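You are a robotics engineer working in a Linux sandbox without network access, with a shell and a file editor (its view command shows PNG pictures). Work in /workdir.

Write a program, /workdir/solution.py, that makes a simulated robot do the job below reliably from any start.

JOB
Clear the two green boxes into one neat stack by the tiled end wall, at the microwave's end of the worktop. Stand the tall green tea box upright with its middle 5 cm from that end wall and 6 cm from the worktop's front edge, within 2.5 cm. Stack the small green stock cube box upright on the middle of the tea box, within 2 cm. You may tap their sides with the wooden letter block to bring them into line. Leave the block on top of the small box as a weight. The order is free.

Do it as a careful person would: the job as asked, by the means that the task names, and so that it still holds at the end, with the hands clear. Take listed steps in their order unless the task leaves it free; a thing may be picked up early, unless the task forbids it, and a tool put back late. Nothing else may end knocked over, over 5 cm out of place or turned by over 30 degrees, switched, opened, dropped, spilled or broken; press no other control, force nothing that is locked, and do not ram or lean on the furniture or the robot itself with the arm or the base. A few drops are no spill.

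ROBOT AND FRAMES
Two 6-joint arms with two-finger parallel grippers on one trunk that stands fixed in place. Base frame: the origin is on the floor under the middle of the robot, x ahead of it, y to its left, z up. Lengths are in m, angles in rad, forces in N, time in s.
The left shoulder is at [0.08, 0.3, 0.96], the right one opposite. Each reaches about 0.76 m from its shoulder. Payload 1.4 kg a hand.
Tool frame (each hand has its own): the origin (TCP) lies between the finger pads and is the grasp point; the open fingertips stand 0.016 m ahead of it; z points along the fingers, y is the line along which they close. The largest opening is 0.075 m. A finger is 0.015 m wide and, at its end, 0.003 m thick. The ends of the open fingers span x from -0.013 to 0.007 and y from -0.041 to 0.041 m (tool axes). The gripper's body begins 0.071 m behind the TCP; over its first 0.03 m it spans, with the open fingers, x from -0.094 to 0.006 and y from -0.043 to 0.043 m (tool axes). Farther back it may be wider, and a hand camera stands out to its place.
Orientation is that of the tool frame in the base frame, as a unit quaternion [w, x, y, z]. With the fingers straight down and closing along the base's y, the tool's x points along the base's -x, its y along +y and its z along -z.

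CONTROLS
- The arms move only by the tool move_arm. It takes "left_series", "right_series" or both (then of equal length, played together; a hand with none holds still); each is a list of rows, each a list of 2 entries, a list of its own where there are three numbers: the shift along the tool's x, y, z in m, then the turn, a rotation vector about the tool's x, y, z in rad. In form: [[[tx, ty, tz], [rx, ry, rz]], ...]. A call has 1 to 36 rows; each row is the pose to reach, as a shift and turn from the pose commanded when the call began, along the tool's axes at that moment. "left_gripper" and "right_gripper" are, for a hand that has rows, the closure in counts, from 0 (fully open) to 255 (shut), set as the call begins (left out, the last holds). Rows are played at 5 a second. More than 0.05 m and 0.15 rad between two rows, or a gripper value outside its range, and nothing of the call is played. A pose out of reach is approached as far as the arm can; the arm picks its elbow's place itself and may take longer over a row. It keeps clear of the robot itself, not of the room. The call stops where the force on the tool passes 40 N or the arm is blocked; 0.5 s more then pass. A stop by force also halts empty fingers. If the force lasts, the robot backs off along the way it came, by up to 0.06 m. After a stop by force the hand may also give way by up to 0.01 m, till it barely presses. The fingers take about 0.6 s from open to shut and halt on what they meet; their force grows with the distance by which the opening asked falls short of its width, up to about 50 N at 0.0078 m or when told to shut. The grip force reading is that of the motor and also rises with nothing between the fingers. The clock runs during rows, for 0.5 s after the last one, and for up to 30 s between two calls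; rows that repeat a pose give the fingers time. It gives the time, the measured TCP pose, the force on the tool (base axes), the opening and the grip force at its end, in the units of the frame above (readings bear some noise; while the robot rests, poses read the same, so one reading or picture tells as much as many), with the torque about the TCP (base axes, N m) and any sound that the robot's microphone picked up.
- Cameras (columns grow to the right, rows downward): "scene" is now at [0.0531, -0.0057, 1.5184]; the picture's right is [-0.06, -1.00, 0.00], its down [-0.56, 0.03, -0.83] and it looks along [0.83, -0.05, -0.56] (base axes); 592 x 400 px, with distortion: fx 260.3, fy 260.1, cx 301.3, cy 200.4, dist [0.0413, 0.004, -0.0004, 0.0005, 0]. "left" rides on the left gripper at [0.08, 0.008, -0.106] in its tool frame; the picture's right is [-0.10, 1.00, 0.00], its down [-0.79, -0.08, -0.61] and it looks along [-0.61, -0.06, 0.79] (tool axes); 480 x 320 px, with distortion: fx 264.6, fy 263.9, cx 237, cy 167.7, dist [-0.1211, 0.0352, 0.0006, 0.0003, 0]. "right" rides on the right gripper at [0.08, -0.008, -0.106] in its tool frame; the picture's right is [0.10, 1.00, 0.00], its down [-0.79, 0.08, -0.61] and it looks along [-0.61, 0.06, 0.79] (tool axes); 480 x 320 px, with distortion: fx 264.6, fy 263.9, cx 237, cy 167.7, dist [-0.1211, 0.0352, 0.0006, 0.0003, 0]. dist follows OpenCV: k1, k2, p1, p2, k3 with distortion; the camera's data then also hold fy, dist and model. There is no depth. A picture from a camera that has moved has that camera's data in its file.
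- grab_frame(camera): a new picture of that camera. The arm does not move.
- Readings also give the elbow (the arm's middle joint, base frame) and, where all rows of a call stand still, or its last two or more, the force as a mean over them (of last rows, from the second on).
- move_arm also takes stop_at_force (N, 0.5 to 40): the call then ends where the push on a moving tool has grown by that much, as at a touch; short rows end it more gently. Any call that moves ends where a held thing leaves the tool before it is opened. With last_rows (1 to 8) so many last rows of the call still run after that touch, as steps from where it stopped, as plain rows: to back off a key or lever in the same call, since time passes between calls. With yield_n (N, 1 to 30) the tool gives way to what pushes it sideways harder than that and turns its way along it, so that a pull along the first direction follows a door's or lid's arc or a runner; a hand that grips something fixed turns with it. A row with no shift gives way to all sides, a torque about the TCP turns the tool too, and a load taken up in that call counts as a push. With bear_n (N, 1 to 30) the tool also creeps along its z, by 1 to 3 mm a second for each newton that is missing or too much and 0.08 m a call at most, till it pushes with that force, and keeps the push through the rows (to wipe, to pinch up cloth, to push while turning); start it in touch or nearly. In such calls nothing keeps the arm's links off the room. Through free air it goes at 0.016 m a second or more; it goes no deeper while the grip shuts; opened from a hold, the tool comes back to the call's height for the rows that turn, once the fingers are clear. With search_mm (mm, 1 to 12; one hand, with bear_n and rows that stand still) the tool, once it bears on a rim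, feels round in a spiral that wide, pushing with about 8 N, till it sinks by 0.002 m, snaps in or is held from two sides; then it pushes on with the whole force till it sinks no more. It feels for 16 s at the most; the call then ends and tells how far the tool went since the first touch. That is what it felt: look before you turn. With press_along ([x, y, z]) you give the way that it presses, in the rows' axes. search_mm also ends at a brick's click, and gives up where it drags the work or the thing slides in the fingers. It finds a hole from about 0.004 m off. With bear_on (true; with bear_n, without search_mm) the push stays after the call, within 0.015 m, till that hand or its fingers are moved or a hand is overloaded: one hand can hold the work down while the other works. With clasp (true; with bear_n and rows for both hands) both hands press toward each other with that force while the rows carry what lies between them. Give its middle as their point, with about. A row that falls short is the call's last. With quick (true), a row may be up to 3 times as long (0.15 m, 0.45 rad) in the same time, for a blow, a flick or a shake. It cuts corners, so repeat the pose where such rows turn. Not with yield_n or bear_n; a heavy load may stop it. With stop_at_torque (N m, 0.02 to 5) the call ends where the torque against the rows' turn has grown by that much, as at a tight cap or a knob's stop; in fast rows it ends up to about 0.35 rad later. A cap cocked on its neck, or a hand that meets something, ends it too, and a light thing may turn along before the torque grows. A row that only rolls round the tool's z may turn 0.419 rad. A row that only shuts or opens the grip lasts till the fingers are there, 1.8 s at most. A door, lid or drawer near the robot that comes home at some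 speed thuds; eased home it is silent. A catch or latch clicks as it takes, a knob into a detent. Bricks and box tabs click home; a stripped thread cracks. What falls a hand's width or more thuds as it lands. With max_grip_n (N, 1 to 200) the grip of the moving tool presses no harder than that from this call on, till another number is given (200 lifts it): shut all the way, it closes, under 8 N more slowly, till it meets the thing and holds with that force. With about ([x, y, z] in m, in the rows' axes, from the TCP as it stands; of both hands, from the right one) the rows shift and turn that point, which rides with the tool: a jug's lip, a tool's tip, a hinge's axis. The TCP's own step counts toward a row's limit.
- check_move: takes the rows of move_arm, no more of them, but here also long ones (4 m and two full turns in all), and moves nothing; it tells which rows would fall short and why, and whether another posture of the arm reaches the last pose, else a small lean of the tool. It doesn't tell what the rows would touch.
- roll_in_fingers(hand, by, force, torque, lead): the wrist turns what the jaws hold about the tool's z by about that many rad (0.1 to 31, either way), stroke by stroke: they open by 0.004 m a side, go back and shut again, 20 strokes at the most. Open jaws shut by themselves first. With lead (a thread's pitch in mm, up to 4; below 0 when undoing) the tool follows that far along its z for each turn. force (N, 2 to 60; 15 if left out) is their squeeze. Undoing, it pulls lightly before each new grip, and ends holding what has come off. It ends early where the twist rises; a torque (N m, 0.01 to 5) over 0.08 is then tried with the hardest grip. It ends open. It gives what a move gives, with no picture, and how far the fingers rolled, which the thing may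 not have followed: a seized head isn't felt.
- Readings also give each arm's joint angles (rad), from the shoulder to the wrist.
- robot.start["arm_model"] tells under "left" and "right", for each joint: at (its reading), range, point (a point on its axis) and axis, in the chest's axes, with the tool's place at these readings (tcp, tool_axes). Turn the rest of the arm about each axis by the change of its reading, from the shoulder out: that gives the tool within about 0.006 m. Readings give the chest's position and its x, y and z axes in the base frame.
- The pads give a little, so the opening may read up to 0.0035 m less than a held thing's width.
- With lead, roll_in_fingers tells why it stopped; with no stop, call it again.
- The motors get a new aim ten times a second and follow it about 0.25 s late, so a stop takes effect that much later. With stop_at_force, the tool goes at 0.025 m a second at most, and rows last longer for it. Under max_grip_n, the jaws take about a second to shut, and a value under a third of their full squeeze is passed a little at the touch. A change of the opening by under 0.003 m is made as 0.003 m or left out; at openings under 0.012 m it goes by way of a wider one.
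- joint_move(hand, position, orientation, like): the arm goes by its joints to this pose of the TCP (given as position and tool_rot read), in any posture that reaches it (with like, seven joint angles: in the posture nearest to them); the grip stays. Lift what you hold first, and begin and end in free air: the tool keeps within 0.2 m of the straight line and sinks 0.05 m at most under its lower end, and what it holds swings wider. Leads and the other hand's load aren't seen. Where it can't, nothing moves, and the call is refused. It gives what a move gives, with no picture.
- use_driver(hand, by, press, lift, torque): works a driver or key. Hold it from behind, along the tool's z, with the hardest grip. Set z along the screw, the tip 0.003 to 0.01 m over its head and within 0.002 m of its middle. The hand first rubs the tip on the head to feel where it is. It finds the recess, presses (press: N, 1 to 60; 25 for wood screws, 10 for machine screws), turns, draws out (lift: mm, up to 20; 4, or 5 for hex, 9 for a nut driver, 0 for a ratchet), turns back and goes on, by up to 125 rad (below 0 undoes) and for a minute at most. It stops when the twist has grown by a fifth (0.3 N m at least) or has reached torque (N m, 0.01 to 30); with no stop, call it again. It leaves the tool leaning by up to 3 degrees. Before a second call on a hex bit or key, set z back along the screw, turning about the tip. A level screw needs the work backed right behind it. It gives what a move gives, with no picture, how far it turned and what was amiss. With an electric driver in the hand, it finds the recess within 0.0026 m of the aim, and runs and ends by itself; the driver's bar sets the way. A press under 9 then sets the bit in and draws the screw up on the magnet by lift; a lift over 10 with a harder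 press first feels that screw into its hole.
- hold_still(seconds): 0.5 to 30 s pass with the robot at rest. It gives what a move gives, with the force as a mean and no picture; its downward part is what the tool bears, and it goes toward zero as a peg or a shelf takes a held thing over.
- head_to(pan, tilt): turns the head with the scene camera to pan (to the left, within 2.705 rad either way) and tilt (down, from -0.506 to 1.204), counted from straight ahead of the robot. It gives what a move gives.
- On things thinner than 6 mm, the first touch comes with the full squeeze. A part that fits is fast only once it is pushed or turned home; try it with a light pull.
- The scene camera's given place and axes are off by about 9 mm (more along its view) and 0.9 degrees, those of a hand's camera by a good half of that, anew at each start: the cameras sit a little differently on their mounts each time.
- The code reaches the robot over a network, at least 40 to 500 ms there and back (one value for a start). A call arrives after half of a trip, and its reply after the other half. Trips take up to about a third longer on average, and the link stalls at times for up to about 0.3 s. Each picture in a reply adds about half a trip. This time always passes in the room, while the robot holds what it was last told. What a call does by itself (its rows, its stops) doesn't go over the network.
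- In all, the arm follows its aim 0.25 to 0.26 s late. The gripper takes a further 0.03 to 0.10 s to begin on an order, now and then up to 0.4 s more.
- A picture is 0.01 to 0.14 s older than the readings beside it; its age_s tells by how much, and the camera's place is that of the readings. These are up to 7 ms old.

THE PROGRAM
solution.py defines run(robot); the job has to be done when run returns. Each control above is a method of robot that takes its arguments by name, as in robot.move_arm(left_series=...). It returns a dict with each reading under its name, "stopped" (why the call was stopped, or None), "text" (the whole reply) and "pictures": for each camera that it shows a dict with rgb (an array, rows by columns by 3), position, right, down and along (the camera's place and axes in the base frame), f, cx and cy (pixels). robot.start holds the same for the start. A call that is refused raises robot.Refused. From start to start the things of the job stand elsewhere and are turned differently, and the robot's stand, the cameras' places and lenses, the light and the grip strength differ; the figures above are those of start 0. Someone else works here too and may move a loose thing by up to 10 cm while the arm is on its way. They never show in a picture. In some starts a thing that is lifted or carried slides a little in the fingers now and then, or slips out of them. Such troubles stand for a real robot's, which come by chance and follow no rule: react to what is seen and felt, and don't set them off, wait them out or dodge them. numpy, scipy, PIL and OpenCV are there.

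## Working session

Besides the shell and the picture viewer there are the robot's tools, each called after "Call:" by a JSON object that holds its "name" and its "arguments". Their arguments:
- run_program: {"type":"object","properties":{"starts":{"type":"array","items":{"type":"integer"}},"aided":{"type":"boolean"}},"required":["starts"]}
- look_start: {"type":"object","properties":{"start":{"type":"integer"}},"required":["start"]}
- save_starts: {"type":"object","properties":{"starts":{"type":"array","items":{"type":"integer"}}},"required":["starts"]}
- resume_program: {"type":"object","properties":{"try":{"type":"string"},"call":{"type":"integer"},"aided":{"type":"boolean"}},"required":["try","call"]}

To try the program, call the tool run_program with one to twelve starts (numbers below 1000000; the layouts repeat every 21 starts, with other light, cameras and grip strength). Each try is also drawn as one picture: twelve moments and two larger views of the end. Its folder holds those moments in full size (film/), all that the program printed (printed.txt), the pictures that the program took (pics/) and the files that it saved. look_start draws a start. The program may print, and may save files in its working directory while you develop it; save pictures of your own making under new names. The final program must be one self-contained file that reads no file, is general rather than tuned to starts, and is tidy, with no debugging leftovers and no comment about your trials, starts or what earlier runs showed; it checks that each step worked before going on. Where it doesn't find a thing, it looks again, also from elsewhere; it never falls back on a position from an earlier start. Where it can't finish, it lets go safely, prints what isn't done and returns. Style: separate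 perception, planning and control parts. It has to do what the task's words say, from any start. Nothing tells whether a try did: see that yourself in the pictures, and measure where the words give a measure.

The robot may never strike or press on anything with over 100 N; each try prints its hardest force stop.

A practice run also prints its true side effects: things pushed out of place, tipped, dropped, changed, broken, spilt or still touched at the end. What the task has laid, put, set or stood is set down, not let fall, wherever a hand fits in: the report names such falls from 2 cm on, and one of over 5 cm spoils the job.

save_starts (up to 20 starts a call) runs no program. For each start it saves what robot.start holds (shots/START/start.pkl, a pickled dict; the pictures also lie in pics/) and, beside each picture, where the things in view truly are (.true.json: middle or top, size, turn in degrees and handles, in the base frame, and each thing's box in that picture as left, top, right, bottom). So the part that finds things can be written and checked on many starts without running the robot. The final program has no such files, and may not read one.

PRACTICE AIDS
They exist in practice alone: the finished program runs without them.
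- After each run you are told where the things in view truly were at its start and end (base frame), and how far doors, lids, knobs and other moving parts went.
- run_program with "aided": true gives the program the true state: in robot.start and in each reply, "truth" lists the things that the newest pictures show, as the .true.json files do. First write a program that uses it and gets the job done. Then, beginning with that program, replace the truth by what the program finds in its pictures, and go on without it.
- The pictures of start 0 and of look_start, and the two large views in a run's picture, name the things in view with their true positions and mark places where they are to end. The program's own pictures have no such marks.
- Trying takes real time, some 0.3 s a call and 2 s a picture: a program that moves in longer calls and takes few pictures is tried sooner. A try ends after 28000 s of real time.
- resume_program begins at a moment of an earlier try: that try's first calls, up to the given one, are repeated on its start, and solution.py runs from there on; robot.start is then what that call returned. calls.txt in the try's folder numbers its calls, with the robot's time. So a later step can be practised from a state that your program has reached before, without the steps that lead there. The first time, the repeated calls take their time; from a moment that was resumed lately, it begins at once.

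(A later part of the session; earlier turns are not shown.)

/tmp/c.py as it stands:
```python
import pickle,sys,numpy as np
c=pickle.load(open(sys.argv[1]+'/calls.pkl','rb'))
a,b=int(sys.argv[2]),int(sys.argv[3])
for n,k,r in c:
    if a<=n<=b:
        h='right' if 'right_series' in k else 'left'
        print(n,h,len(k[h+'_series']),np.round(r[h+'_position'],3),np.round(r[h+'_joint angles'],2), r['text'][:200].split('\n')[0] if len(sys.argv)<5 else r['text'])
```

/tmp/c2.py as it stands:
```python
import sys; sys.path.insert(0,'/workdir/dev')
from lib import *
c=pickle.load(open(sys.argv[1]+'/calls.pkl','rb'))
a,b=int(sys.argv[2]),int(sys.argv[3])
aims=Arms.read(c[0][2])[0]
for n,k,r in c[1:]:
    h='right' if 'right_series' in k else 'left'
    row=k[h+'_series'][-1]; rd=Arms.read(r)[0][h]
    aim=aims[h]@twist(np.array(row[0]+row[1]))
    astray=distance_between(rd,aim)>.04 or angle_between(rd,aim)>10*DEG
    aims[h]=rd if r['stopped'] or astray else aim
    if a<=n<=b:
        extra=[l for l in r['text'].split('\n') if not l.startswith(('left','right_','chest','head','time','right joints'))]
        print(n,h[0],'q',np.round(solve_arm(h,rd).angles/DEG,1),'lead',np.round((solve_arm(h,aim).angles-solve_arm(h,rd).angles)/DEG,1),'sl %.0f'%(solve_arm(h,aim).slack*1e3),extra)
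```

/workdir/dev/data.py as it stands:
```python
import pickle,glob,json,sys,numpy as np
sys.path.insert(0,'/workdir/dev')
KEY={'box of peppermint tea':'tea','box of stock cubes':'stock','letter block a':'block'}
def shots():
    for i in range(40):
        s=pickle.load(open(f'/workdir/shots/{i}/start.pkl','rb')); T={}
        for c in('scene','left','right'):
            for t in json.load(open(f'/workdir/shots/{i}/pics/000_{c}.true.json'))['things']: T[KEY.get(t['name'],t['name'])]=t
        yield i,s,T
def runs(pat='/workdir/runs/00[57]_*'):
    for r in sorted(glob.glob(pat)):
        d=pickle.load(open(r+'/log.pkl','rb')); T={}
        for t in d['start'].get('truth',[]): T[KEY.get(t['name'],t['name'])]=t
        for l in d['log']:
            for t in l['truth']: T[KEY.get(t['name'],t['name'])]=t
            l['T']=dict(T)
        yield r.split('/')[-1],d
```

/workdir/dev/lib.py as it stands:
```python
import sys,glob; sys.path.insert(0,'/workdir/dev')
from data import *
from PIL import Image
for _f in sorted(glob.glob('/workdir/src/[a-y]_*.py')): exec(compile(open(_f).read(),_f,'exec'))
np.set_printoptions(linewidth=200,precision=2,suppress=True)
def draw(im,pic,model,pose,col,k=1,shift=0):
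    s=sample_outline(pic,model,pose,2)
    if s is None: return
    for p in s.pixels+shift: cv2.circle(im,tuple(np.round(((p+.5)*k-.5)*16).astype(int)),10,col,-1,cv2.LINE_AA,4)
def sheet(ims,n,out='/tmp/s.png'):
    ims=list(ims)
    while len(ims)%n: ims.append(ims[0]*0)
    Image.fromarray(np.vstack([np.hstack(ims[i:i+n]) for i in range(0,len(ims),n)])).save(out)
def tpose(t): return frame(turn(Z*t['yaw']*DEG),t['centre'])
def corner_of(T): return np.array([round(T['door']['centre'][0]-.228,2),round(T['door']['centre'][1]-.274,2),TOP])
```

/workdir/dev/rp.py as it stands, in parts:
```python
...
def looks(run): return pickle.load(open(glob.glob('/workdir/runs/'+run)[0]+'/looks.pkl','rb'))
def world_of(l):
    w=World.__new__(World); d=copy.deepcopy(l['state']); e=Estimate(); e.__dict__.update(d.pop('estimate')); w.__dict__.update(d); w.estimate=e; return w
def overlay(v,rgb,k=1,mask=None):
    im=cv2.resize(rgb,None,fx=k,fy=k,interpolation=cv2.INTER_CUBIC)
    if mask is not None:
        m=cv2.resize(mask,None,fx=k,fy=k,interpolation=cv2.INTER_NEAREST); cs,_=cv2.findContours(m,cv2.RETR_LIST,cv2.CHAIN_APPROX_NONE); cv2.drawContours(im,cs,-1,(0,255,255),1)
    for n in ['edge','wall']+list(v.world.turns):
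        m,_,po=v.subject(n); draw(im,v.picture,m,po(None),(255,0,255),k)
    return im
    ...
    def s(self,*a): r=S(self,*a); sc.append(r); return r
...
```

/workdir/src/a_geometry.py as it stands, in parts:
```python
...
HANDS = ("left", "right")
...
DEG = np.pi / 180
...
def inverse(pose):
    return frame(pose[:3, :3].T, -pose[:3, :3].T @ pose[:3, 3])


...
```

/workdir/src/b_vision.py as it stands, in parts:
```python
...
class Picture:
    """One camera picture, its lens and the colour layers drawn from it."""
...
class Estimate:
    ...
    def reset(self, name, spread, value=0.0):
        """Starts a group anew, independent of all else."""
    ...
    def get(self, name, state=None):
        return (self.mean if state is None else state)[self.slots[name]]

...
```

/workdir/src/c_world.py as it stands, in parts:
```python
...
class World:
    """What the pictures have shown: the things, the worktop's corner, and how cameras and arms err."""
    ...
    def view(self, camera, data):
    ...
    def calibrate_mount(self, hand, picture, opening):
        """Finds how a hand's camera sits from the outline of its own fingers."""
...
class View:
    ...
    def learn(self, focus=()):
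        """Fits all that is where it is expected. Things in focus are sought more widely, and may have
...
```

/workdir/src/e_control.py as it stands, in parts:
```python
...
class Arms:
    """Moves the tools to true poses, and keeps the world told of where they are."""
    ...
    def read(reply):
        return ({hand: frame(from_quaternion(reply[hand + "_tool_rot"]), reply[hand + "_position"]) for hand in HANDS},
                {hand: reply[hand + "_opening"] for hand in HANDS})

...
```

```bash
cd /workdir; python /tmp/c2.py runs/011_start1 72 88;  python /tmp/c2.py runs/011_start5 165 235 | grep ' r q' | awk 'NR%2==0' | cut -c1-130; python /tmp/c.py runs/011_start1 82 82 1 | tail -12
```

```text
72 r q [ 22.9  38.   74.5  30.6 -40.8  39.7] lead [-0.3  1.8 -4.4  4.8  0.9  0.4] sl 61 []
73 r q [ 22.8  37.7  74.7  30.6 -40.6  39. ] lead [-0.3  0.8 -4.8  4.9  0.6  0.3] sl 61 []
75 r q [ 22.9  37.8  74.3  30.9 -40.7  39. ] lead [-0.3  0.8 -4.4  4.6  0.8  0.3] sl 61 []
76 r q [ 22.8  34.6  74.3  31.  -40.6  37.5] lead [-0.2  1.1 -4.8  4.8  0.6  0.2] sl 60 []
77 r q [ 23.   34.9  74.4  31.6 -40.7  38.2] lead [-0.3  2.4 -5.1  4.5  0.6  0.1] sl 59 []
78 r q [ 23.   36.1  74.   31.7 -40.7  38.1] lead [-0.3  2.1 -4.8  4.4  0.6 -0. ] sl 59 []
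80 r q [ 14.7  48.9  56.2  21.7 -13.8   7.9] lead [-0.4  3.1 -6.7  5.6  0.6  0. ] sl 25 []
82 r q [ 14.6  49.6  60.1  14.7 -13.7   8.4] lead [-0.5  3.  -3.1  5.5  0.7  0.3] sl 36 []
83 r q [ 14.6  49.8  59.4  15.4 -13.8   8.5] lead [-0.6  3.  -4.   6.6  0.8  0.4] sl 34 []
84 r q [ 14.6  50.1  59.6  16.5 -13.5   8.6] lead [-0.5  2.8 -4.2  5.5  0.5  0.4] sl 34 []
85 r q [ 16.2  36.8  81.2   6.6 -14.3   9.5] lead [ 0.   0.  -3.   3.9  0.   0.4] sl 79 []
86 r q [ 18.8  22.6  93.6  12.  -15.9  11.4] lead [-0.2  0.7 -4.4  5.2  0.5  0.4] sl 108 []
88 r q [-16.8 -36.5 145.6  26.9  19.  -21.3] lead [-0.2  1.  -4.1  5.2  0.1 -0.5] sl 70 []
right_position: [0.6907, -0.1696, 0.9353]
right_tool_rot: [0.475, 0.008, 0.88, -0.011]
right_ft_force: [0.5, 0.3, 3.8]
right_torque: [-0.05, 0.22, -0.01]
right_opening: 0.0396
right_grasp_force: 15.3
right_joint angles: [0.257, 0.867, 0.0, 1.045, 0.26, 1.812, 0.147]
right_elbow: [0.2741, -0.2439, 1.1309]
right joints allow a turn about the tool's z of: [1.92, -2.269]
chest position: [-0.0001, 0.0002, 0.96]
chest axes: [[1.0, 0.0, 0.0001], [0.0, 1.0, 0.0], [-0.0001, 0.0, 1.0]]
head pan, tilt: [-0.353, 0.798]
```

```bash
cd /workdir; python /tmp/c2.py runs/011_start1 1 72 | grep ' r q' | cut -c1-130;  python /tmp/c2.py runs/011_start5 165 235 | grep ' r q' | head -30| cut -c1-130
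```

```text
2 r q [-16.1 -34.6 141.2  31.4  18.8 -20.8] lead [-0.4 -0.5  0.4 -0.2  0.4 -0.2] sl 69 []
5 r q [-16.1 -34.6 141.3  31.4  18.8 -20.8] lead [-0.3 -0.5  0.4 -0.2  0.3 -0.2] sl 69 []
6 r q [-18.5  -0.4 114.7  17.1  13.9 -11.8] lead [-0.4  0.3 -0.6 -0.3  0.1  0.3] sl 127 []
8 r q [-17.8  13.  105.3  12.5  13.2 -12.5] lead [ 0.5  0.8 -1.  -0.2 -0.7 -0.3] sl 147 []
10 r q [-16.8  13.4 104.6  13.   12.7 -12.5] lead [ 0.3  0.6 -0.7  0.1 -0.5 -0. ] sl 148 []
11 r q [-17.   13.3 104.8  12.8  12.7 -12.5] lead [ 0.2  0.2 -0.1  0.2 -0.5  0.1] sl 147 []
12 r q [-16.9  13.3 104.7  13.   12.5 -12.2] lead [ 0.1 -0.   0.2  0.1 -0.3 -0. ] sl 146 []
13 r q [-16.9  13.4 104.8  13.1  12.6 -12.6] lead [ 0.1 -0.3  0.4 -0.2 -0.5  0.2] sl 146 []
14 r q [-16.9  13.3 105.2  12.6  12.5 -12.3] lead [ 0.1 -0.5  0.1 -0.  -0.4  0.1] sl 145 []
16 r q [-17.3  13.3 104.8  13.1  12.6 -12.4] lead [ 0.  -0.4 -0.3  0.  -0.5  0. ] sl 147 []
18 r q [-16.4  18.6  99.2  12.8  12.1 -12. ] lead [ 0.3  0.4 -0.3  0.1 -0.4  0.5] sl 136 []
20 r q [-14.8  25.   92.6  13.1  10.7 -10.7] lead [ 0.1  0.4 -0.7  0.5 -0.   0.3] sl 115 []
22 r q [-14.8  25.   92.1  13.5  10.7 -10.7] lead [ 0.1  0.4 -0.2  0.1 -0.1  0.3] sl 115 []
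23 r q [-14.3  24.2  91.1  16.9   9.8  -9.5] lead [ 0.4 -1.4 -1.3 -0.3 -0.6  0.3] sl 110 []
24 r q [-13.9  23.9  89.7  16.7   9.3  -9.2] lead [ 0.2 -1.5 -0.4 -1.1 -0.1  0.1] sl 108 []
26 r q [ 2.5 44.7 57.9 27.9 -2.6  0.8] lead [-0.   0.2 -0.7 -0.4  0.1 -0. ] sl 37 []
27 r q [ 2.2 44.5 57.9 27.3 -2.4  0.5] lead [-0.1 -0.2 -0.8 -0.8 -0.3 -0.2] sl 36 []
29 r q [ 2.3 64.4 16.4 58.4 -2.7  0.4] lead [-0.2  1.3 -2.6  2.7 -0.   0.1] sl -9 []
30 r q [ 2.1 55.1 37.  44.8 -2.6  0.6] lead [ -0.1   6.6 -13.    8.9  -0.    0. ] sl 2 []
31 r q [ 2.2 55.9 36.1 44.1 -2.5  0.7] lead [ -0.1   7.7 -13.2  10.8   0.   -0.2] sl 2 []
32 r q [ 2.2 56.2 36.1 43.1 -2.4  0.6] lead [ -0.    8.  -13.5  12.1  -0.1  -0.2] sl 2 []
33 r q [ 2.2 56.4 35.8 43.2 -2.4  0.6] lead [ -0.    7.9 -13.2  11.9  -0.1  -0.3] sl 2 []
34 r q [ 2.2 57.2 35.8 45.8 -2.4  0.5] lead [  0.    7.  -13.2   9.3  -0.1  -0.3] sl 2 []
35 r q [ 2.4 37.7 68.6 30.7 -2.5  0.5] lead [-0.   1.6 -5.1  4.4 -0.  -0.1] sl 48 []
36 r q [ 2.9 14.7 99.7 13.1 -3.   0.9] lead [ 0.3  0.9 -4.   4.3 -0.5  0.3] sl 126 []
38 r q [-17.3 -36.2 145.   26.8  18.5 -21.8] lead [ 1.   1.4 -3.6  4.5 -0.8  0.2] sl 70 []
40 r q [-17.2 -36.1 144.9  26.9  18.4 -22.1] lead [ 0.9  1.3 -3.6  4.4 -0.7  0.4] sl 70 []
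41 r q [ 35.9  22.6  89.2  36.3 -47.2  51.5] lead [-0.2  2.4 -5.5  5.5  0.6  0.7] sl 86 []
43 r q [ 28.3  29.7  84.   29.6 -43.9  43.8] lead [-0.5  1.9 -4.4  4.4  1.3  0.3] sl 83 []
44 r q [ 28.1  30.6  83.2  30.  -43.8  44.2] lead [-0.5  1.8 -4.4  5.   1.   0.5] sl 81 []
45 r q [ 28.1  30.8  82.5  30.5 -43.8  44.1] lead [-0.4  1.7 -4.2  4.9  1.   0.8] sl 80 []
46 r q [ 28.2  30.8  82.1  31.2 -43.9  44.8] lead [-0.4  1.6 -4.3  4.6  1.1  0.4] sl 79 []
47 r q [ 28.1  30.9  81.9  31.6 -43.6  44.2] lead [-0.4  1.5 -4.4  4.8  0.8  0.3] sl 78 []
49 r q [ 28.   31.   81.7  31.9 -43.7  44.4] lead [-0.6  1.4 -4.5  4.8  1.1  0.3] sl 77 []
50 r q [ 27.8  30.9  81.8  32.  -43.7  44.4] lead [-0.6  1.2 -4.8  5.1  1.1  0.2] sl 77 []
51 r q [ 27.8  30.9  81.7  32.3 -43.7  44.3] lead [-0.6  1.2 -4.9  5.   1.   0.2] sl 76 []
52 r q [ 27.8  30.8  81.8  32.2 -43.6  44.3] lead [-0.5  1.2 -5.1  5.3  0.9  0.3] sl 76 []
53 r q [ 27.9  30.8  81.7  32.4 -43.7  44.4] lead [-0.5  1.2 -5.1  5.2  1.   0.4] sl 76 []
55 r q [ 27.8  30.9  81.6  32.4 -43.7  44.3] lead [-0.5  1.4 -5.2  5.4  1.   0.5] sl 75 []
56 r q [ 27.8  30.9  80.9  33.3 -43.6  44.8] lead [-0.6  1.5 -4.5  4.5  1.   0.2] sl 75 []
57 r q [ 27.9  30.9  81.   33.2 -43.6  44.3] lead [-0.7  1.7 -4.8  5.   0.9  0.1] sl 75 []
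58 r q [ 27.8  30.9  80.8  33.3 -43.6  44.5] lead [-0.6  1.8 -4.7  5.   0.9  0.1] sl 74 []
59 r q [ 27.8  30.9  80.7  33.7 -43.6  44.3] lead [-0.5  1.9 -4.7  4.8  0.9  0.2] sl 74 []
61 r q [ 27.8  31.   80.5  34.  -43.7  44.5] lead [-0.6  2.  -4.6  4.8  1.1  0.2] sl 74 []
62 r q [ 27.7  31.   80.5  34.  -43.6  44.3] lead [-0.6  2.2 -4.7  4.9  1.   0.2] sl 74 []
63 r q [ 27.7  31.   80.6  34.  -43.6  44.3] lead [-0.5  2.3 -4.8  5.1  1.   0.3] sl 74 []
64 r q [ 27.8  31.   80.6  34.  -43.6  44.4] lead [-0.4  2.4 -4.9  5.2  1.   0.3] sl 73 []
65 r q [ 27.8  31.3  80.5  34.5 -43.6  44.4] lead [-0.5  2.2 -4.9  4.8  0.9  0.3] sl 73 []
67 r q [ 25.7  33.5  79.3  29.2 -43.2  42.1] lead [-0.6  1.9 -4.5  3.7  1.1 -0.5] sl 72 []
69 r q [ 22.8  36.9  76.3  29.4 -41.1  39. ] lead [-0.4  1.9 -4.4  4.8  1.2 -0.1] sl 65 []
70 r q [ 22.9  37.1  76.   29.4 -40.9  38.9] lead [-0.4  2.2 -5.   5.4  1.   0.4] sl 63 []
71 r q [ 22.8  37.5  75.6  29.5 -40.9  38.9] lead [-0.4  2.2 -5.1  5.7  1.   0.8] sl 62 []
72 r q [ 22.9  38.   74.5  30.6 -40.8  39.7] lead [-0.3  1.8 -4.4  4.8  0.9  0.4] sl 61 []
```

```bash
cd /workdir; for r in 1 5 6; do grep -B7 "tea box has slid" runs/011_start$r/trace.txt | grep -v "^--" | cut -c1-190 | grep -v "grip\|line_up" | tail -14; echo; done
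```

```text
286 336.5     move r [637 39 1029] err [-1 -3 -12] [-0 0 -1] lead [5 3 1] F [-6 -5 -2] tea [649 28 988] y-176 t2
287 338.5     move r [560 43 1029] err [-6 2 -10] [0 -1 1] lead [4 -0 20] F [-4 -7 -3] tea [569 37 990] y168 t2
288 339.6     move r [560 43 1029] err [-3 1 -7] [1 -2 0] lead [7 -1 5] F [-2 -1 -0] tea [570 38 993] y167 t3
289 340.6     move r [560 43 1029] err [-1 -1 -14] [1 -1 -0] lead [7 -1 4] F [-4 -4 -0] tea [572 36 986] y167 t3
290 341.6     move r [560 43 1029] err [-1 -1 -16] [1 -1 -0] lead [7 -1 3] F [-3 -3 -0] tea [572 36 984] y167 t3
291 342.6     move r [560 43 1029] err [0 0 -20] [1 -1 -0] lead [7 -2 5] F [-3 -4 -1] tea [573 37 980] y166 t3
292 342.6   look#62 right ['tea'] -> block,stock,tea | cor[-2 4] te*[0 7 -33] -1 st[3 5 -0] 1 bl[-0 5 1] 1
292 342.6 SETBACK the tea box has slid in the fingers | te[573 37 980] y166 t3 st[686 -284 940] y-180 t0 bl[683 -170 930] y89 t0

185 345.9     move l [687 30 1009] err [-3 -2 4] [-0 -0 -0] lead [1 -1 -6] F [-7 2 -0]
186 347.2     move l [687 30 1009] err [-0 -2 -0] [-0 0 -0] lead [1 1 -6] F [-8 2 -1]
187 347.2   look#55 left ['tea'] -> block,stock,wall | cor[5 -15] te[5 -8 -1] -2 st[8 -11 -0] 0 bl[5 -10 0] -0
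189 352.7     move l [684 29 1026] err [-2 -2 -10] [-0 1 -0] lead [-1 -0 18] F [7 -1 -1] tea [683 27 980] y132 t1
190 354.1     move l [684 29 1026] err [-1 -0 -4] [0 1 -0] lead [0 -0 21] F [0 -0 -2] tea [682 28 986] y132 t1
191 354.1   look#56 left ['tea'] -> block,stock,tea,wall | cor[5 -15] te*[4 -5 -15] -0 st[8 -11 -0] 0 bl[6 -10 0] -0
191 354.1 SETBACK the tea box has slid in the fingers | te[682 28 986] y132 t1 st[686 -294 940] y-179 t0 bl[686 -174 930] y-179 t0
209 388.2   look#61 left ['tea'] -> block,stock,tea,wall | cor[5 -14] te[6 -7 -0] -2 st[7 -10 -0] -0 bl[5 -10 1] 1
210 391.0     move l [677 32 1010] err [-3 -2 2] [-0 0 -0] lead [2 -1 -4] F [-12 4 -1]
211 392.3     move l [677 32 1010] err [0 -1 -0] [-0 0 -0] lead [1 1 -4] F [-8 2 -1]
212 392.3   look#62 left ['tea'] -> block,stock,tea,wall | cor[5 -14] te[5 -6 -0] -2 st[7 -11 -0] -0 bl[5 -10 1] 1
214 397.2     move l [678 30 1026] err [-0 -0 -5] [0 1 -0] lead [2 0 1] F [-2 1 -1] tea [678 29 986] y132 t1
215 397.2   look#63 left ['tea'] -> block,stock,tea,wall | cor[5 -14] te*[5 -6 -14] -1 st[8 -11 -0] -0 bl[5 -10 0] 1
215 397.2 SETBACK the tea box has slid in the fingers | te[678 29 986] y132 t1 st[686 -294 940] y-179 t0 bl[686 -174 930] y-179 t0

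137 202.3   look#45 right ['tea'] -> block,tea | cor[-2 1] te[-2 3 0] -0 st[1 2 -0] -0 bl[-0 3 -0] -0
138 204.3     move r [524 -22 1010] err [0 -2 2] [-0 -0 -1] lead [4 1 -0] F [-4 -3 -0]
139 204.3   look#46 right ['tea'] -> block,tea | cor[-2 1] te[-2 3 0] 0 st[1 2 -0] -0 bl[-0 3 -0] -0
141 208.3     move r [525 -22 1031] err [-1 -2 -7] [-1 1 -0] lead [2 1 18] F [3 2 -4] tea [534 -28 983] y-2 t1
142 209.4     move r [525 -22 1031] err [-0 0 3] [0 -0 0] lead [2 -0 15] F [2 2 -1] tea [536 -25 993] y-2 t0
143 209.4   look#47 right ['tea'] -> block,tea | cor[-2 1] te*[-1 4 -12] 0 st[1 2 -0] -0 bl[-0 3 -0] -0
143 209.4 SETBACK the tea box has slid in the fingers | te[536 -25 993] y-2 t0 st[632 -241 940] y-180 t0 bl[629 -118 930] y-89 t0
170 248.9   look#56 right ['tea'] -> tea | cor[-2 2] te*[1 -0 15] -1 st[1 3 -0] -0 bl[0 3 -0] -0
171 248.9   look#57 scene ['tea'] -> block,edge,stock,tea | cor[-3 0] te*[-6 4 8] -1 st[0 1 -0] -0 bl[-1 2 -0] -0
172 251.0     move r [519 -428 1040] err [-1 -1 -5] [0 1 -0] lead [5 -2 8] F [-4 2 -2] tea [533 -436 977] y-15 t1
173 252.2     move r [519 -428 1040] err [2 -1 1] [-0 -0 0] lead [3 -1 10] F [0 0 1] tea [537 -436 983] y-14 t2
174 253.3     move r [519 -428 1040] err [1 -0 -0] [-0 -0 0] lead [-0 0 8] F [3 -1 -0] tea [536 -436 982] y-14 t1
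175 253.3   look#58 right ['tea'] -> tea | cor[-3 0] te*[-4 4 9] -1 st[0 1 -0] -0 bl[-1 2 -0] -0
175 253.3 SETBACK the tea box has slid in the fingers | te[536 -436 982] y-14 t1 st[632 -241 940] y-180 t0 bl[629 -118 930] y-89 t0
```

```bash
cd /workdir/dev; cat lib.py | head -40; cat > /tmp/v.py <<'E'
import sys; sys.path.insert(0,'/workdir/dev')
from rp import *
ims=[]
for run,i in (('011_start1',62),('011_start5',56),('011_start6',47),('011_start6',56)):
    l=looks(run)[i]; w=world_of(l); v=w.view(l['cam'],l['data'])
    a=overlay(v,l['data']['rgb'].copy(),1); v.learn(['tea']); b=overlay(v,l['data']['rgb'].copy(),1)
    ims.append(np.hstack([a,b]))
cv2.imwrite('/tmp/s.png',np.vstack(ims)[...,::-1])
E
python /tmp/v.py
```

```text
import sys,glob; sys.path.insert(0,'/workdir/dev')
from data import *
from PIL import Image
for _f in sorted(glob.glob('/workdir/src/[a-y]_*.py')): exec(compile(open(_f).read(),_f,'exec'))
np.set_printoptions(linewidth=200,precision=2,suppress=True)
def draw(im,pic,model,pose,col,k=1,shift=0):
    s=sample_outline(pic,model,pose,2)
    if s is None: return
    for p in s.pixels+shift: cv2.circle(im,tuple(np.round(((p+.5)*k-.5)*16).astype(int)),10,col,-1,cv2.LINE_AA,4)
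def sheet(ims,n,out='/tmp/s.png'):
    ims=list(ims)
    while len(ims)%n: ims.append(ims[0]*0)
    Image.fromarray(np.vstack([np.hstack(ims[i:i+n]) for i in range(0,len(ims),n)])).save(out)
def tpose(t): return frame(turn(Z*t['yaw']*DEG),t['centre'])
def corner_of(T): return np.array([round(T['door']['centre'][0]-.228,2),round(T['door']['centre'][1]-.274,2),TOP])
```

View /tmp/s.png

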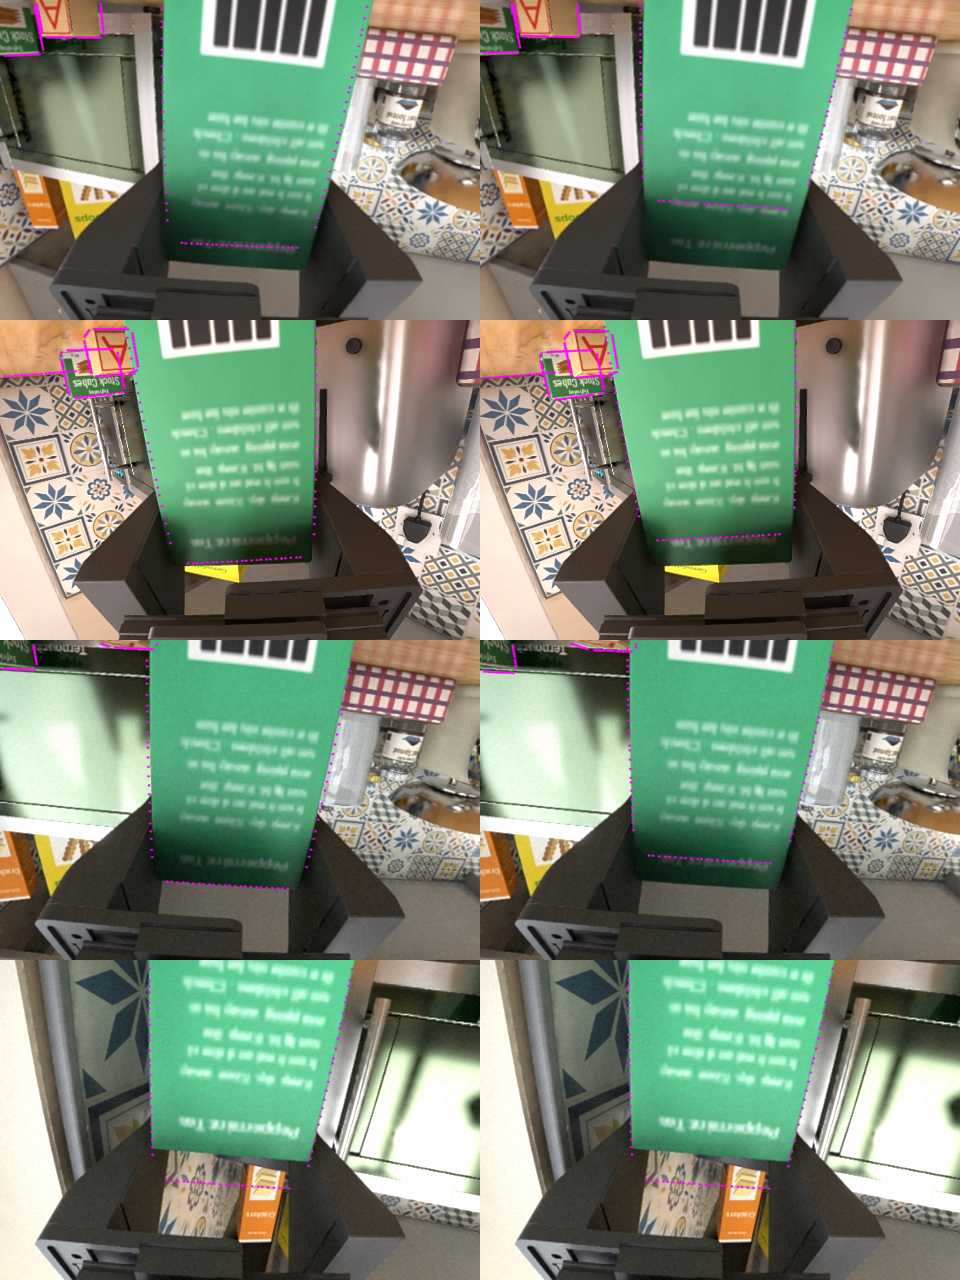

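```bash
cd /workdir; awk '$1>=67 && $1<=97' runs/011_start5/trace.txt | cut -c1-170 | grep -v "survey"; python /tmp/c2.py runs/011_start5 76 82 | cut -c1-120; ls runs/011_start5 runs/011_start5/film
```

```text
 67 110.3   look#21 scene ['tea', 'stock', 'block'] -> block,edge,stock,tea,wall | cor[-2 -8] te[-1 -1 -0] 0 st[3 -5 -0] 0 bl[-0 -3 0] 0
 67 110.3 PUSH tea left to [663 28] yaw 128 | te[658 73 975] y98 t0 st[686 -294 940] y-179 t0 bl[686 -174 930] y-179 t0
 68 114.4     grip l 0 ->0.0 40.2
 69 117.4     move l [566 204 983] err [1 -1 0] [0 -0 1] lead [3 -0 1] F [-5 0 -0]
 70 117.4   look#22 left ['tea'] -> block,tea | cor[-1 -8] te[1 0 -0] 0 st[4 -4 0] 0 bl[-0 -3 0] 0
 71 120.6     move l [623 139 943] err [-1 -3 3] [-0 -0 -1] lead [3 -1 -2] F [-5 1 0]
 72 121.9     move l [623 139 943] err [1 -1 0] [-0 -0 -1] lead [-0 0 -5] F [4 0 1]
 73 121.9   look#23 left ['tea'] -> block,tea | cor[-0 -8] te[-4 -4 -1] 2 st[5 -5 0] 0 bl[1 -3 0] 0
 74 124.3     move l [616 133 943] err [-1 -2 0] [-0 0 -1] lead [-2 -0 5] F [6 -0 -1]
 75 125.7     move l [616 133 943] err [-2 -1 -1] [-0 0 -0] lead [0 1 7] F [6 -0 -0]
 76 127.0     move l [616 133 943] err [-1 0 -1] [-0 0 -0] lead [2 0 9] F [3 0 -1]
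 77 127.0   look#24 left ['tea'] -> block,tea | cor[-0 -8] te[-5 -2 -1] 1 st[4 -5 0] 0 bl[1 -3 0] -0
 78 129.2     move l [615 135 943] err [0 -0 -0] [-0 0 0] lead [2 2 9] F [-2 -1 -2]
 79 129.2   look#25 left ['tea'] -> block,tea | cor[-0 -8] te[-6 -2 -1] 1 st[4 -5 0] 0 bl[1 -3 0] -1
 80 135.7     move l [610 54 942] err [1 -1 3] [-0 -0 -0] lead [1 -2 -1] F [-10 2 0]
 81 138.0     move l [541 119 983] err [3 2 1] [0 -0 1] lead [-4 2 2] F [4 -1 -0]
 82 141.2     move l [310 330 960] err [0 -0 2] [0 -1 -0] lead [-2 -0 -1] F [2 0 -1]
 83 141.2   look#26 scene ['stock', 'block', 'tea'] -> block,edge,stock,tea,wall | cor[-0 -9] te[0 -1 -0] 3 st[5 -6 0] 0 bl[1 -4 0] -0
 83 141.2 PUSH tea left to [670 25] yaw 133 | te[660 70 975] y100 t0 st[686 -294 940] y-179 t0 bl[686 -174 930] y-179 t0
 84 144.6     grip l 0 ->0.0 40.2
 85 147.7     move l [558 192 983] err [1 -1 1] [0 -0 1] lead [3 -1 1] F [-2 1 0]
 86 147.7   look#27 left ['tea'] -> block,tea | cor[-0 -10] te[-2 -3 0] 2 st[4 -6 0] 0 bl[1 -5 0] -1
 87 150.5     move l [617 130 943] err [-2 -3 1] [-0 0 -0] lead [4 -2 -0] F [-6 1 1]
 88 151.9     move l [617 130 943] err [1 -1 2] [-0 -0 -0] lead [2 0 -3] F [-5 1 1]
 89 153.2     move l [617 130 943] err [0 -0 -0] [0 0 -0] lead [1 1 -4] F [-3 -0 0]
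 90 153.2   look#28 left ['tea'] -> block,tea | cor[-0 -10] te[-3 -3 0] 2 st[4 -6 0] 0 bl[1 -5 0] -1
 91 155.3     move l [617 130 943] err [1 0 -2] [0 0 0] lead [1 1 2] F [4 -1 -1]
 92 155.3   look#29 left ['tea'] -> block,tea | cor[-0 -10] te[-3 -3 0] 2 st[4 -6 0] 0 bl[1 -5 0] -1
 93 161.8     move l [616 48 943] err [-1 -2 3] [-0 -0 -0] lead [2 -2 -2] F [-6 2 -1]
 94 164.2     move l [544 111 983] err [1 3 1] [0 -0 1] lead [-3 1 2] F [5 -1 0]
 95 167.3     move l [310 330 960] err [0 2 2] [1 -1 0] lead [-3 -2 -2] F [3 -0 2]
 96 167.3   look#30 scene ['stock', 'block', 'tea'] -> block,edge,stock,tea,wall | cor[-0 -11] te[1 -4 -0] 1 st[5 -7 0] 0 bl[1 -6 0] -1
 96 167.3 PUSH tea left to [671 21] yaw 133 | te[660 68 975] y102 t0 st[686 -294 940] y-179 t0 bl[686 -174 930] y-179 t0
 97 170.8     grip l 0 ->0.0 40.2
76 l q [ -5.1  37.6  88.6  -3.4 -32.7 -31.1] lead [ 0.  -0.8 -0.1 -0.5  0.1 -0.1] sl 106 []
78 l q [ -4.9  37.7  87.8  -2.5 -32.8 -30.9] lead [ 0.2 -0.6 -0.8  0.6 -0.1  0.5] sl 102 []
80 l q [-14.3  39.7  84.7  -4.  -25.3 -36.2] lead [-0.2  0.5 -0.5  0.2  0.2 -0. ] sl 94 []
81 l q [ -8.2  19.7 105.8  -3.6 -29.5 -32.6] lead [ 0.3 -0.7  0.4  0.6 -0.6  0.3] sl 121 []
82 l q [ 17.4 -33.  140.4  34.5 -21.7  19. ] lead [ 0.1 -0.1  0.1  0.5 -0.1  0.1] sl 72 []
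runs/011_start5:
calls.pkl
calls.txt
film
film.png
looks.pkl
pics
printed.txt
solution.py
trace.txt

runs/011_start5/film:
00_0s.png
01_43s.png
02_85s.png
03_136s.png
04_207s.png
05_293s.png
06_439s.png
07_492s.png
08_545s.png
09_598s.png
10_650s.png
11_690s.png
```

```bash
cd /workdir/dev; cat > /tmp/v.py <<'E'
import sys; sys.path.insert(0,'/workdir/dev')
from rp import *
ims=[]
for run,i in (('011_start5',22),('011_start5',25)):
    l=looks(run)[i]; w=world_of(l); v=w.view(l['cam'],l['data']); v.learn(['tea']); b=overlay(v,l['data']['rgb'].copy(),1)
    print(w.calibrated, w.estimate.get('left mount')*1e3)
    ims.append(b)
f=np.array(Image.open('/workdir/runs/011_start5/film/03_136s.png').convert('RGB')); print(f.shape)
f=cv2.resize(f,(960,int(960*f.shape[0]/f.shape[1])))
cv2.imwrite('/tmp/s.png',np.vstack([np.hstack(ims),f])[...,::-1])
E
python /tmp/v.py
```

```text
{'right'} [ -3.27  -0.64 -13.03  -3.47   1.27   7.53]
{'right'} [ -2.76  -0.3  -20.74  -5.     1.55   7.08]
(400, 640, 3)
```

View /tmp/s.png

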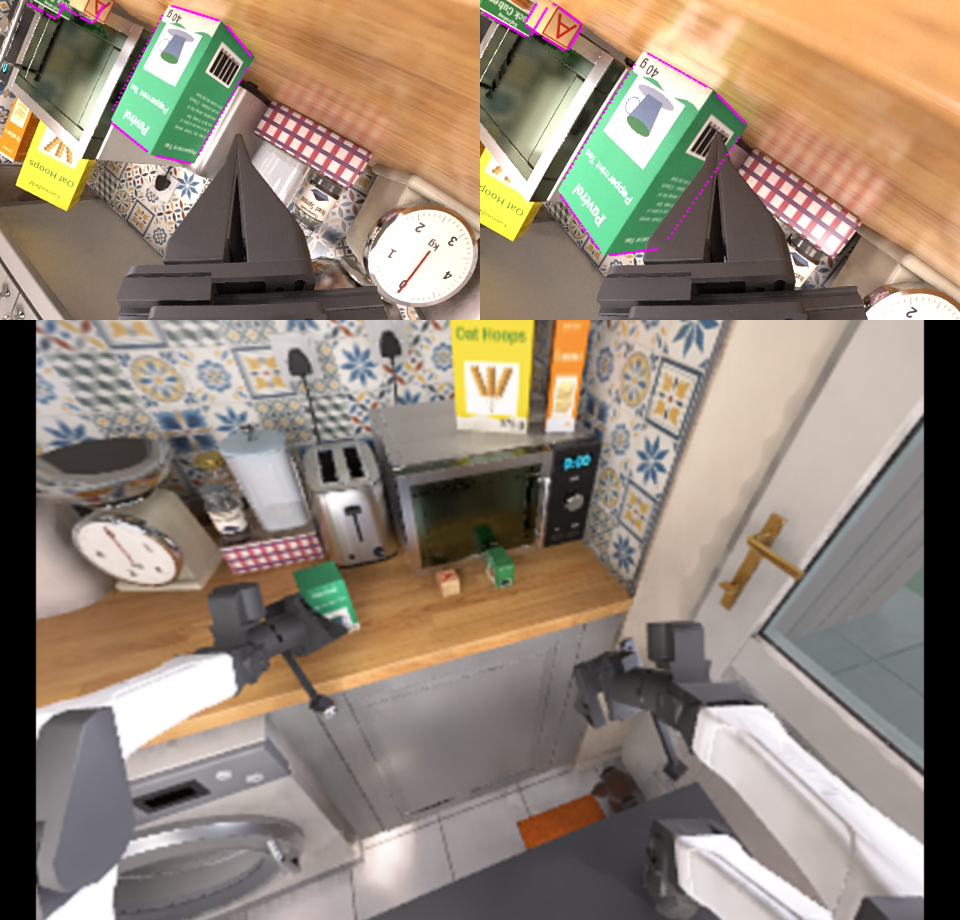

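```bash
cd /workdir/dev; cat data.py | head -30; cat > t_cal.py <<'E'
from rp import *
import sys
def cal(w,hand,data):
    picture=Picture(data); w.mounts.setdefault(hand, inverse(w.readings[hand])@picture.given_pose)
    w.estimate.reset(hand + " mount", [0.003, 0.003, 0.007] + [0.5 * DEG] * 3)
    F=globals()['fit_outlines']; out=[]
    import lib
    def f(*a): r=F(*a); out.append(r); return r
    lib.fit_outlines=f; w.calibrated=set(); w.calibrate_mount(hand,picture,w.openings[hand]); lib.fit_outlines=F
    r=out[-1]; return '%s %s sup %.2f sur %.0f'%('ok ' if hand in w.calibrated else 'BAD',np.round(w.estimate.get(hand+' mount',r.state)*1e3).astype(int),r.support['fingers'],r.surprise)
if __name__=='__main__':
  for d in sorted(glob.glob('/workdir/runs/01[01]_*')):
    L=looks(d.split('/')[-1]); print(d[-11:])
    for hand in HANDS:
        ls=[(i,l) for i,l in enumerate(L) if l['cam']==hand and hand not in l['state']['holders'].values()]
        for i,l in ls[:3]: w=world_of(l); print('  ',hand,i,'%.0f'%(w.openings[hand]*1e3),cal(w,hand,l['data']))
E
python t_cal.py
```

```text
import pickle,glob,json,sys,numpy as np
sys.path.insert(0,'/workdir/dev')
KEY={'box of peppermint tea':'tea','box of stock cubes':'stock','letter block a':'block'}
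def shots():
    for i in range(40):
        s=pickle.load(open(f'/workdir/shots/{i}/start.pkl','rb')); T={}
        for c in('scene','left','right'):
            for t in json.load(open(f'/workdir/shots/{i}/pics/000_{c}.true.json'))['things']: T[KEY.get(t['name'],t['name'])]=t
        yield i,s,T
def runs(pat='/workdir/runs/00[57]_*'):
    for r in sorted(glob.glob(pat)):
        d=pickle.load(open(r+'/log.pkl','rb')); T={}
        for t in d['start'].get('truth',[]): T[KEY.get(t['name'],t['name'])]=t
        for l in d['log']:
            for t in l['truth']: T[KEY.get(t['name'],t['name'])]=t
            l['T']=dict(T)
        yield r.split('/')[-1],d
/010_start0
   left 0 75 BAD [ 2  2 -4 13  4  3] sup 0.77 sur 3
   left 22 0 BAD [ 1  0 -8  1  9  3] sup 0.58 sur 3
   left 23 0 BAD [ 1  0 -3  3 12  2] sup 0.62 sur 2
   right 1 75 ok  [-2 -1 16 12 -1  4] sup 1.00 sur 8
   right 3 75 BAD [-2 -1 16  9  0  3] sup 0.74 sur 7
   right 4 75 BAD [-2 -1 17 12  0  3] sup 0.62 sur 8
/010_start2
   left 0 75 ok  [ 0  0 -6  5  3 -3] sup 1.00 sur 1
   right 1 75 ok  [ 1  1  8  8  2 -5] sup 1.00 sur 3
   right 3 75 BAD [ 5  0 18 -5  8 11] sup 0.41 sur 12
   right 4 75 BAD [ -4   2 -14  -1  -2  -8] sup 0.61 sur 7
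/010_start4
   left 0 75 BAD [ 2  4  8  1  4 -6] sup 0.80 sur 4
   left 21 75 ok  [ 2  4  8 -1 -1 -2] sup 0.91 sur 4
   left 22 75 ok  [ 2  4  8  3  1 -4] sup 0.97 sur 4
   right 1 75 ok  [-1  1 -6 12  1 -2] sup 1.00 sur 3
   right 3 75 BAD [-1  1 -6 12  2 -2] sup 0.66 sur 3
   right 4 75 BAD [-1  1 -6 10 -1 -3] sup 0.68 sur 3
/010_start5
   left 0 75 BAD [ 1  2 -3 -4 -6 -1] sup 0.80 sur 1
   left 28 0 BAD [ 0  1 -2 -1  7 -2] sup 0.47 sur 1
   left 29 0 BAD [0 1 0 0 8 0] sup 0.53 sur 1
   right 1 75 ok  [-3 -2 -7 12 -1  3] sup 0.99 sur 5
   right 3 75 BAD [-3 -2 -7 12 -3  2] sup 0.61 sur 4
   right 4 75 BAD [-3 -2 -7 12 -3  1] sup 0.64 sur 5
/011_start1
   left 0 75 BAD [-1  1 -3  6  0  6] sup 0.79 sur 1
   left 65 75 BAD [-1  1 -4  5  1  4] sup 0.74 sur 1
   left 66 75 ok  [-1  1 -3  7  0  7] sup 0.99 sur 2
   right 1 75 ok  [-3 -1  3 15 -3  1] sup 0.99 sur 5
   right 3 75 BAD [-4 -2  3  7  2 -5] sup 0.64 sur 3
   right 4 75 BAD [-3 -1  3 15 -5  0] sup 0.65 sur 4
011_start12
   left 0 75 ok  [ 0 -9 -5 18  1  2] sup 1.00 sur 14
   left 23 0 BAD [  0 -10  -5  12  12   5] sup 0.54 sur 16
   left 24 0 BAD [ 2 -7 -6 11  6  1] sup 0.41 sur 9
   right 1 75 ok  [ 4  1  2  8  9 12] sup 1.00 sur 7
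   right 3 75 BAD [ 4  1  2  2 11 11] sup 0.58 sur 6
   right 4 75 BAD [ 4  2  2 10 10  7] sup 0.59 sur 5
011_start17
   left 0 75 BAD [  4  -2 -17   7   1   6] sup 0.87 sur 9
   left 20 0 BAD [  3  -5 -12   9   5   1] sup 0.43 sur 8
   left 21 0 BAD [ 2 -5 -2  6 17  6] sup 0.44 sur 8
   right 1 75 ok  [ 4 -3 -8 14  8  2] sup 1.00 sur 7
   right 4 75 BAD [ 5 -3 -8 12  4  2] sup 0.61 sur 7
   right 5 75 BAD [ 4 -3 -8 12 10 -1] sup 0.53 sur 7
/011_start2
   left 0 75 ok  [ 0  0 -6  5  3 -3] sup 1.00 sur 1
   right 1 75 ok  [ 1  1  8  8  2 -5] sup 1.00 sur 3
   right 3 75 BAD [ 4  1 16  0  6 10] sup 0.33 sur 9
   right 4 75 BAD [ -3   2 -11  -1  -1  -7] sup 0.64 sur 5
/011_start5
   left 0 75 BAD [ 1  2 -3 -4 -6 -1] sup 0.80 sur 1
   left 22 0 BAD [ 0  1 -1 -1  7  1] sup 0.58 sur 1
   left 23 0 BAD [0 1 1 0 7 1] sup 0.71 sur 1
   right 1 75 ok  [-3 -2 -7 12 -1  3] sup 0.99 sur 5
   right 4 75 BAD [-2 -1 -6 16 -6 -4] sup 0.61 sur 5
   right 5 75 BAD [-3 -2 -7 12 -4 -1] sup 0.58 sur 4
/011_start6
   left 0 75 ok  [ 1 -3  4  9  0 -6] sup 0.98 sur 3
   left 19 0 BAD [ 1 -4  1  4  7  5] sup 0.58 sur 3
   left 20 0 BAD [ 2 -2 -2  7  5 -5] sup 0.61 sur 2
   right 1 75 ok  [1 1 2 7 2 3] sup 0.93 sur 1
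   right 3 75 BAD [1 0 2 7 3 2] sup 0.66 sur 1
   right 4 75 BAD [1 0 2 5 3 2] sup 0.75 sur 1
```

```bash
cd /workdir/dev; cat > /tmp/t.py <<'E'
import sys; sys.path.insert(0,'/workdir/dev')
from t_cal import *
ims=[];out=[]
for i,s,T in shots():
    w=World(*Arms.read(s))
    r=[cal(w,h,s['pictures'][h]) for h in HANDS]
    out.append('%d:%s/%s'%(i,r[0].split('sup ')[1].split()[0],r[1].split('sup ')[1].split()[0]))
    if float(r[0].split('sup ')[1].split()[0])<.76 or float(r[1].split('sup ')[1].split()[0])<.85: print(i,r)
    if i in (0,5): ims.append(s['pictures']['left']['rgb'])
print(' '.join(out)); sheet(ims,2)
E
python /tmp/t.py
```

```text
7 ['BAD [-5  1 13  3 -8 -9] sup 0.63 sur 8', 'ok  [ 0  3 -2  7  0  3] sup 1.00 sur 2']
21 ['BAD [ 0  1 -5 11  1  0] sup 0.75 sur 2', 'ok  [-1  6 -2  6 -1 -1] sup 0.99 sur 5']
0:0.77/1.00 1:0.79/0.99 2:1.00/1.00 3:0.95/1.00 4:0.80/1.00 5:0.80/0.99 6:0.98/0.93 7:0.63/1.00 8:0.77/0.98 9:0.96/0.98 10:0.84/1.00 11:0.78/0.99 12:1.00/1.00 13:1.00/1.00 14:0.80/1.00 15:0.81/0.99 16:0.77/1.00 17:0.87/1.00 18:0.94/0.93 19:0.84/0.99 20:0.87/0.99 21:0.75/0.99 22:0.89/1.00 23:1.00/0.98 24:0.95/0.99 25:0.82/0.99 26:0.91/0.99 27:0.99/0.88 28:0.76/0.99 29:0.78/0.99 30:0.95/0.99 31:0.87/0.99 32:0.80/0.98 33:0.99/0.99 34:1.00/1.00 35:0.83/1.00 36:0.80/0.99 37:0.76/1.00 38:0.89/0.99 39:0.98/1.00
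```

View /tmp/s.png

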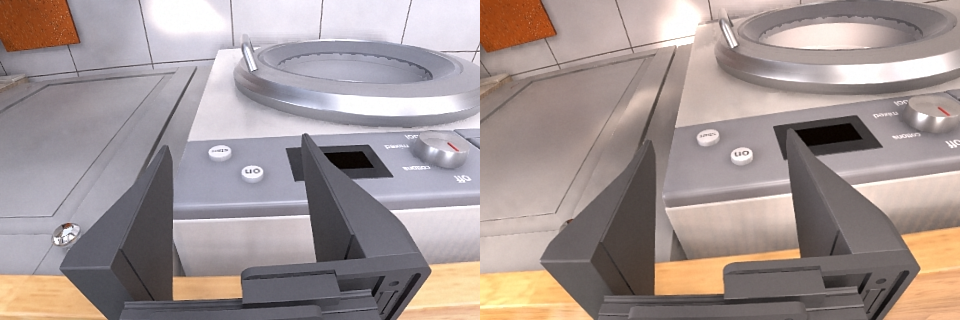

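```bash
cd /workdir; python - <<'E'
import pickle
c=pickle.load(open('runs/011_start1/calls.pkl','rb'))
for n,k,r in c:
    if n==29: print(r['text'][-500:]); print(r.keys(), r['stopped'])
E
awk '$1>=22 && $1<=36' runs/011_start1/trace.txt | cut -c1-170; grep -n TRANSFER runs/011_start1/trace.txt | head -2 | cut -c1-170; cat runs/011_start1/printed.txt | tail -5
```

```text
ght_position: [0.6737, -0.2831, 0.9624]
right_tool_rot: [0.349, -0.007, 0.937, -0.014]
right_ft_force: [0.5, 0.5, -1.7]
right_torque: [0.02, -0.03, 0.01]
right_opening: 0.0387
right_grasp_force: 12.6
right_joint angles: [0.038, 1.105, 0.0, 0.325, 0.998, 1.616, 0.007]
right_elbow: [0.316, -0.29, 1.079]
right joints allow a turn about the tool's z of: [2.094, -2.094]
chest position: [-0.0, 0.0002, 0.96]
chest axes: [[1.0, 0.0, 0.0], [0.0, 1.0, 0.0], [0.0, 0.0, 1.0]]
head pan, tilt: [-0.353, 0.798]
dict_keys(['stopped', 'text', 'time_s', 'left_position', 'left_tool_rot', 'left_ft_force', 'left_torque', 'left_opening', 'left_grasp_force', 'left_joint angles', 'left_elbow', 'right_position', 'right_tool_rot', 'right_ft_force', 'right_torque', 'right_opening', 'right_grasp_force', 'right_joint angles', 'right_elbow', "right joints allow a turn about the tool's z of", 'chest position', 'chest axes', 'head pan, tilt']) None
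 22  28.1     grip r 0 ->38.7 12.3
 23  29.1     move r [574 -405 968] err [-5 2 -11] [1 2 0] lead [6 1 22] F [-0 -0 -4] stock [575 -410 944] y179 t2
 24  30.1     move r [574 -405 968] err [2 3 2] [0 -0 0] lead [5 1 20] F [0 -1 -3] stock [582 -410 957] y179 t0
 25  30.1   look#9 right ['stock'] -> stock,wall | cor[0 9] te[2 9 0] -2 st*[2 8 1] 0 bl[1 7 -0] 0
 26  32.9     move r [672 -278 968] err [-3 4 -5] [0 1 0] lead [4 -0 4] F [-8 -1 -4] stock [676 -282 950] y-180 t1
 27  34.0     move r [672 -278 968] err [-1 1 -2] [0 0 0] lead [5 -1 10] F [3 2 -0] stock [678 -282 953] y-180 t0
 28  34.0   look#10 right ['stock'] -> stock | cor[0 9] te[2 9 0] -2 st*[-1 5 5] 0 bl[1 7 -0] 0
 29  35.9     move r [674 -278 965] err [-3 0 -3] [-0 -1 0] lead [3 -2 1] F [0 0 -2] stock [675 -284 948] y-180 t10
 29  35.9  line_up
 29  35.9  set_down
 30  37.4     move r [671 -278 945] err [1 -1 11] [0 -3 -0] lead [-0 -1 -4] F [-12 -1 -4] stock [678 -284 944] y-180 t7
 31  38.8     move r [671 -278 945] err [6 0 10] [0 -4 -0] lead [-8 -1 -19] F [-8 0 -0] stock [683 -284 944] y-180 t6
 32  40.4     move r [671 -278 945] err [10 0 10] [0 -5 -0] lead [-12 -1 -23] F [-8 -1 0] stock [687 -284 943] y-180 t5
 33  42.1     move r [671 -278 945] err [10 1 9] [0 -5 -0] lead [-12 -1 -23] F [-6 1 0] stock [688 -284 943] y-180 t5
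 34  43.9     grip r 64 ->63.8 0.0
 35  46.1     move r [624 -278 954] err [-2 1 -3] [-0 -2 0] lead [3 -0 9] F [6 -0 0]
 36  47.7     move r [558 -278 989] err [-3 0 -3] [0 -2 1] lead [2 1 8] F [5 -1 1]
11:  4   6.1 TRANSFER stock right az-1 p50 to [679 -278 940] m6 | te[651 34 975] y-175 t0 st[582 -416 940] y-180 t0 bl[583 -169 930] y61 t0
50: 39  50.5 TRANSFER block right az-29 p52 to [677 -163 930] m5 | te[651 34 975] y-175 t0 st[686 -284 940] y-180 t0 bl[583 -169 930] y61 t0
Setback: the tea box has slid in the fingers
Setback: the right hand is held back
Setback: stopped in row 9 (right hand): the held thing left the tool; the commanded pose is now the measured one
Setback: stopped in row 9 (right hand): the held thing left the tool; the commanded pose is now the measured one
Done: the stack stands, with the block on top.
```

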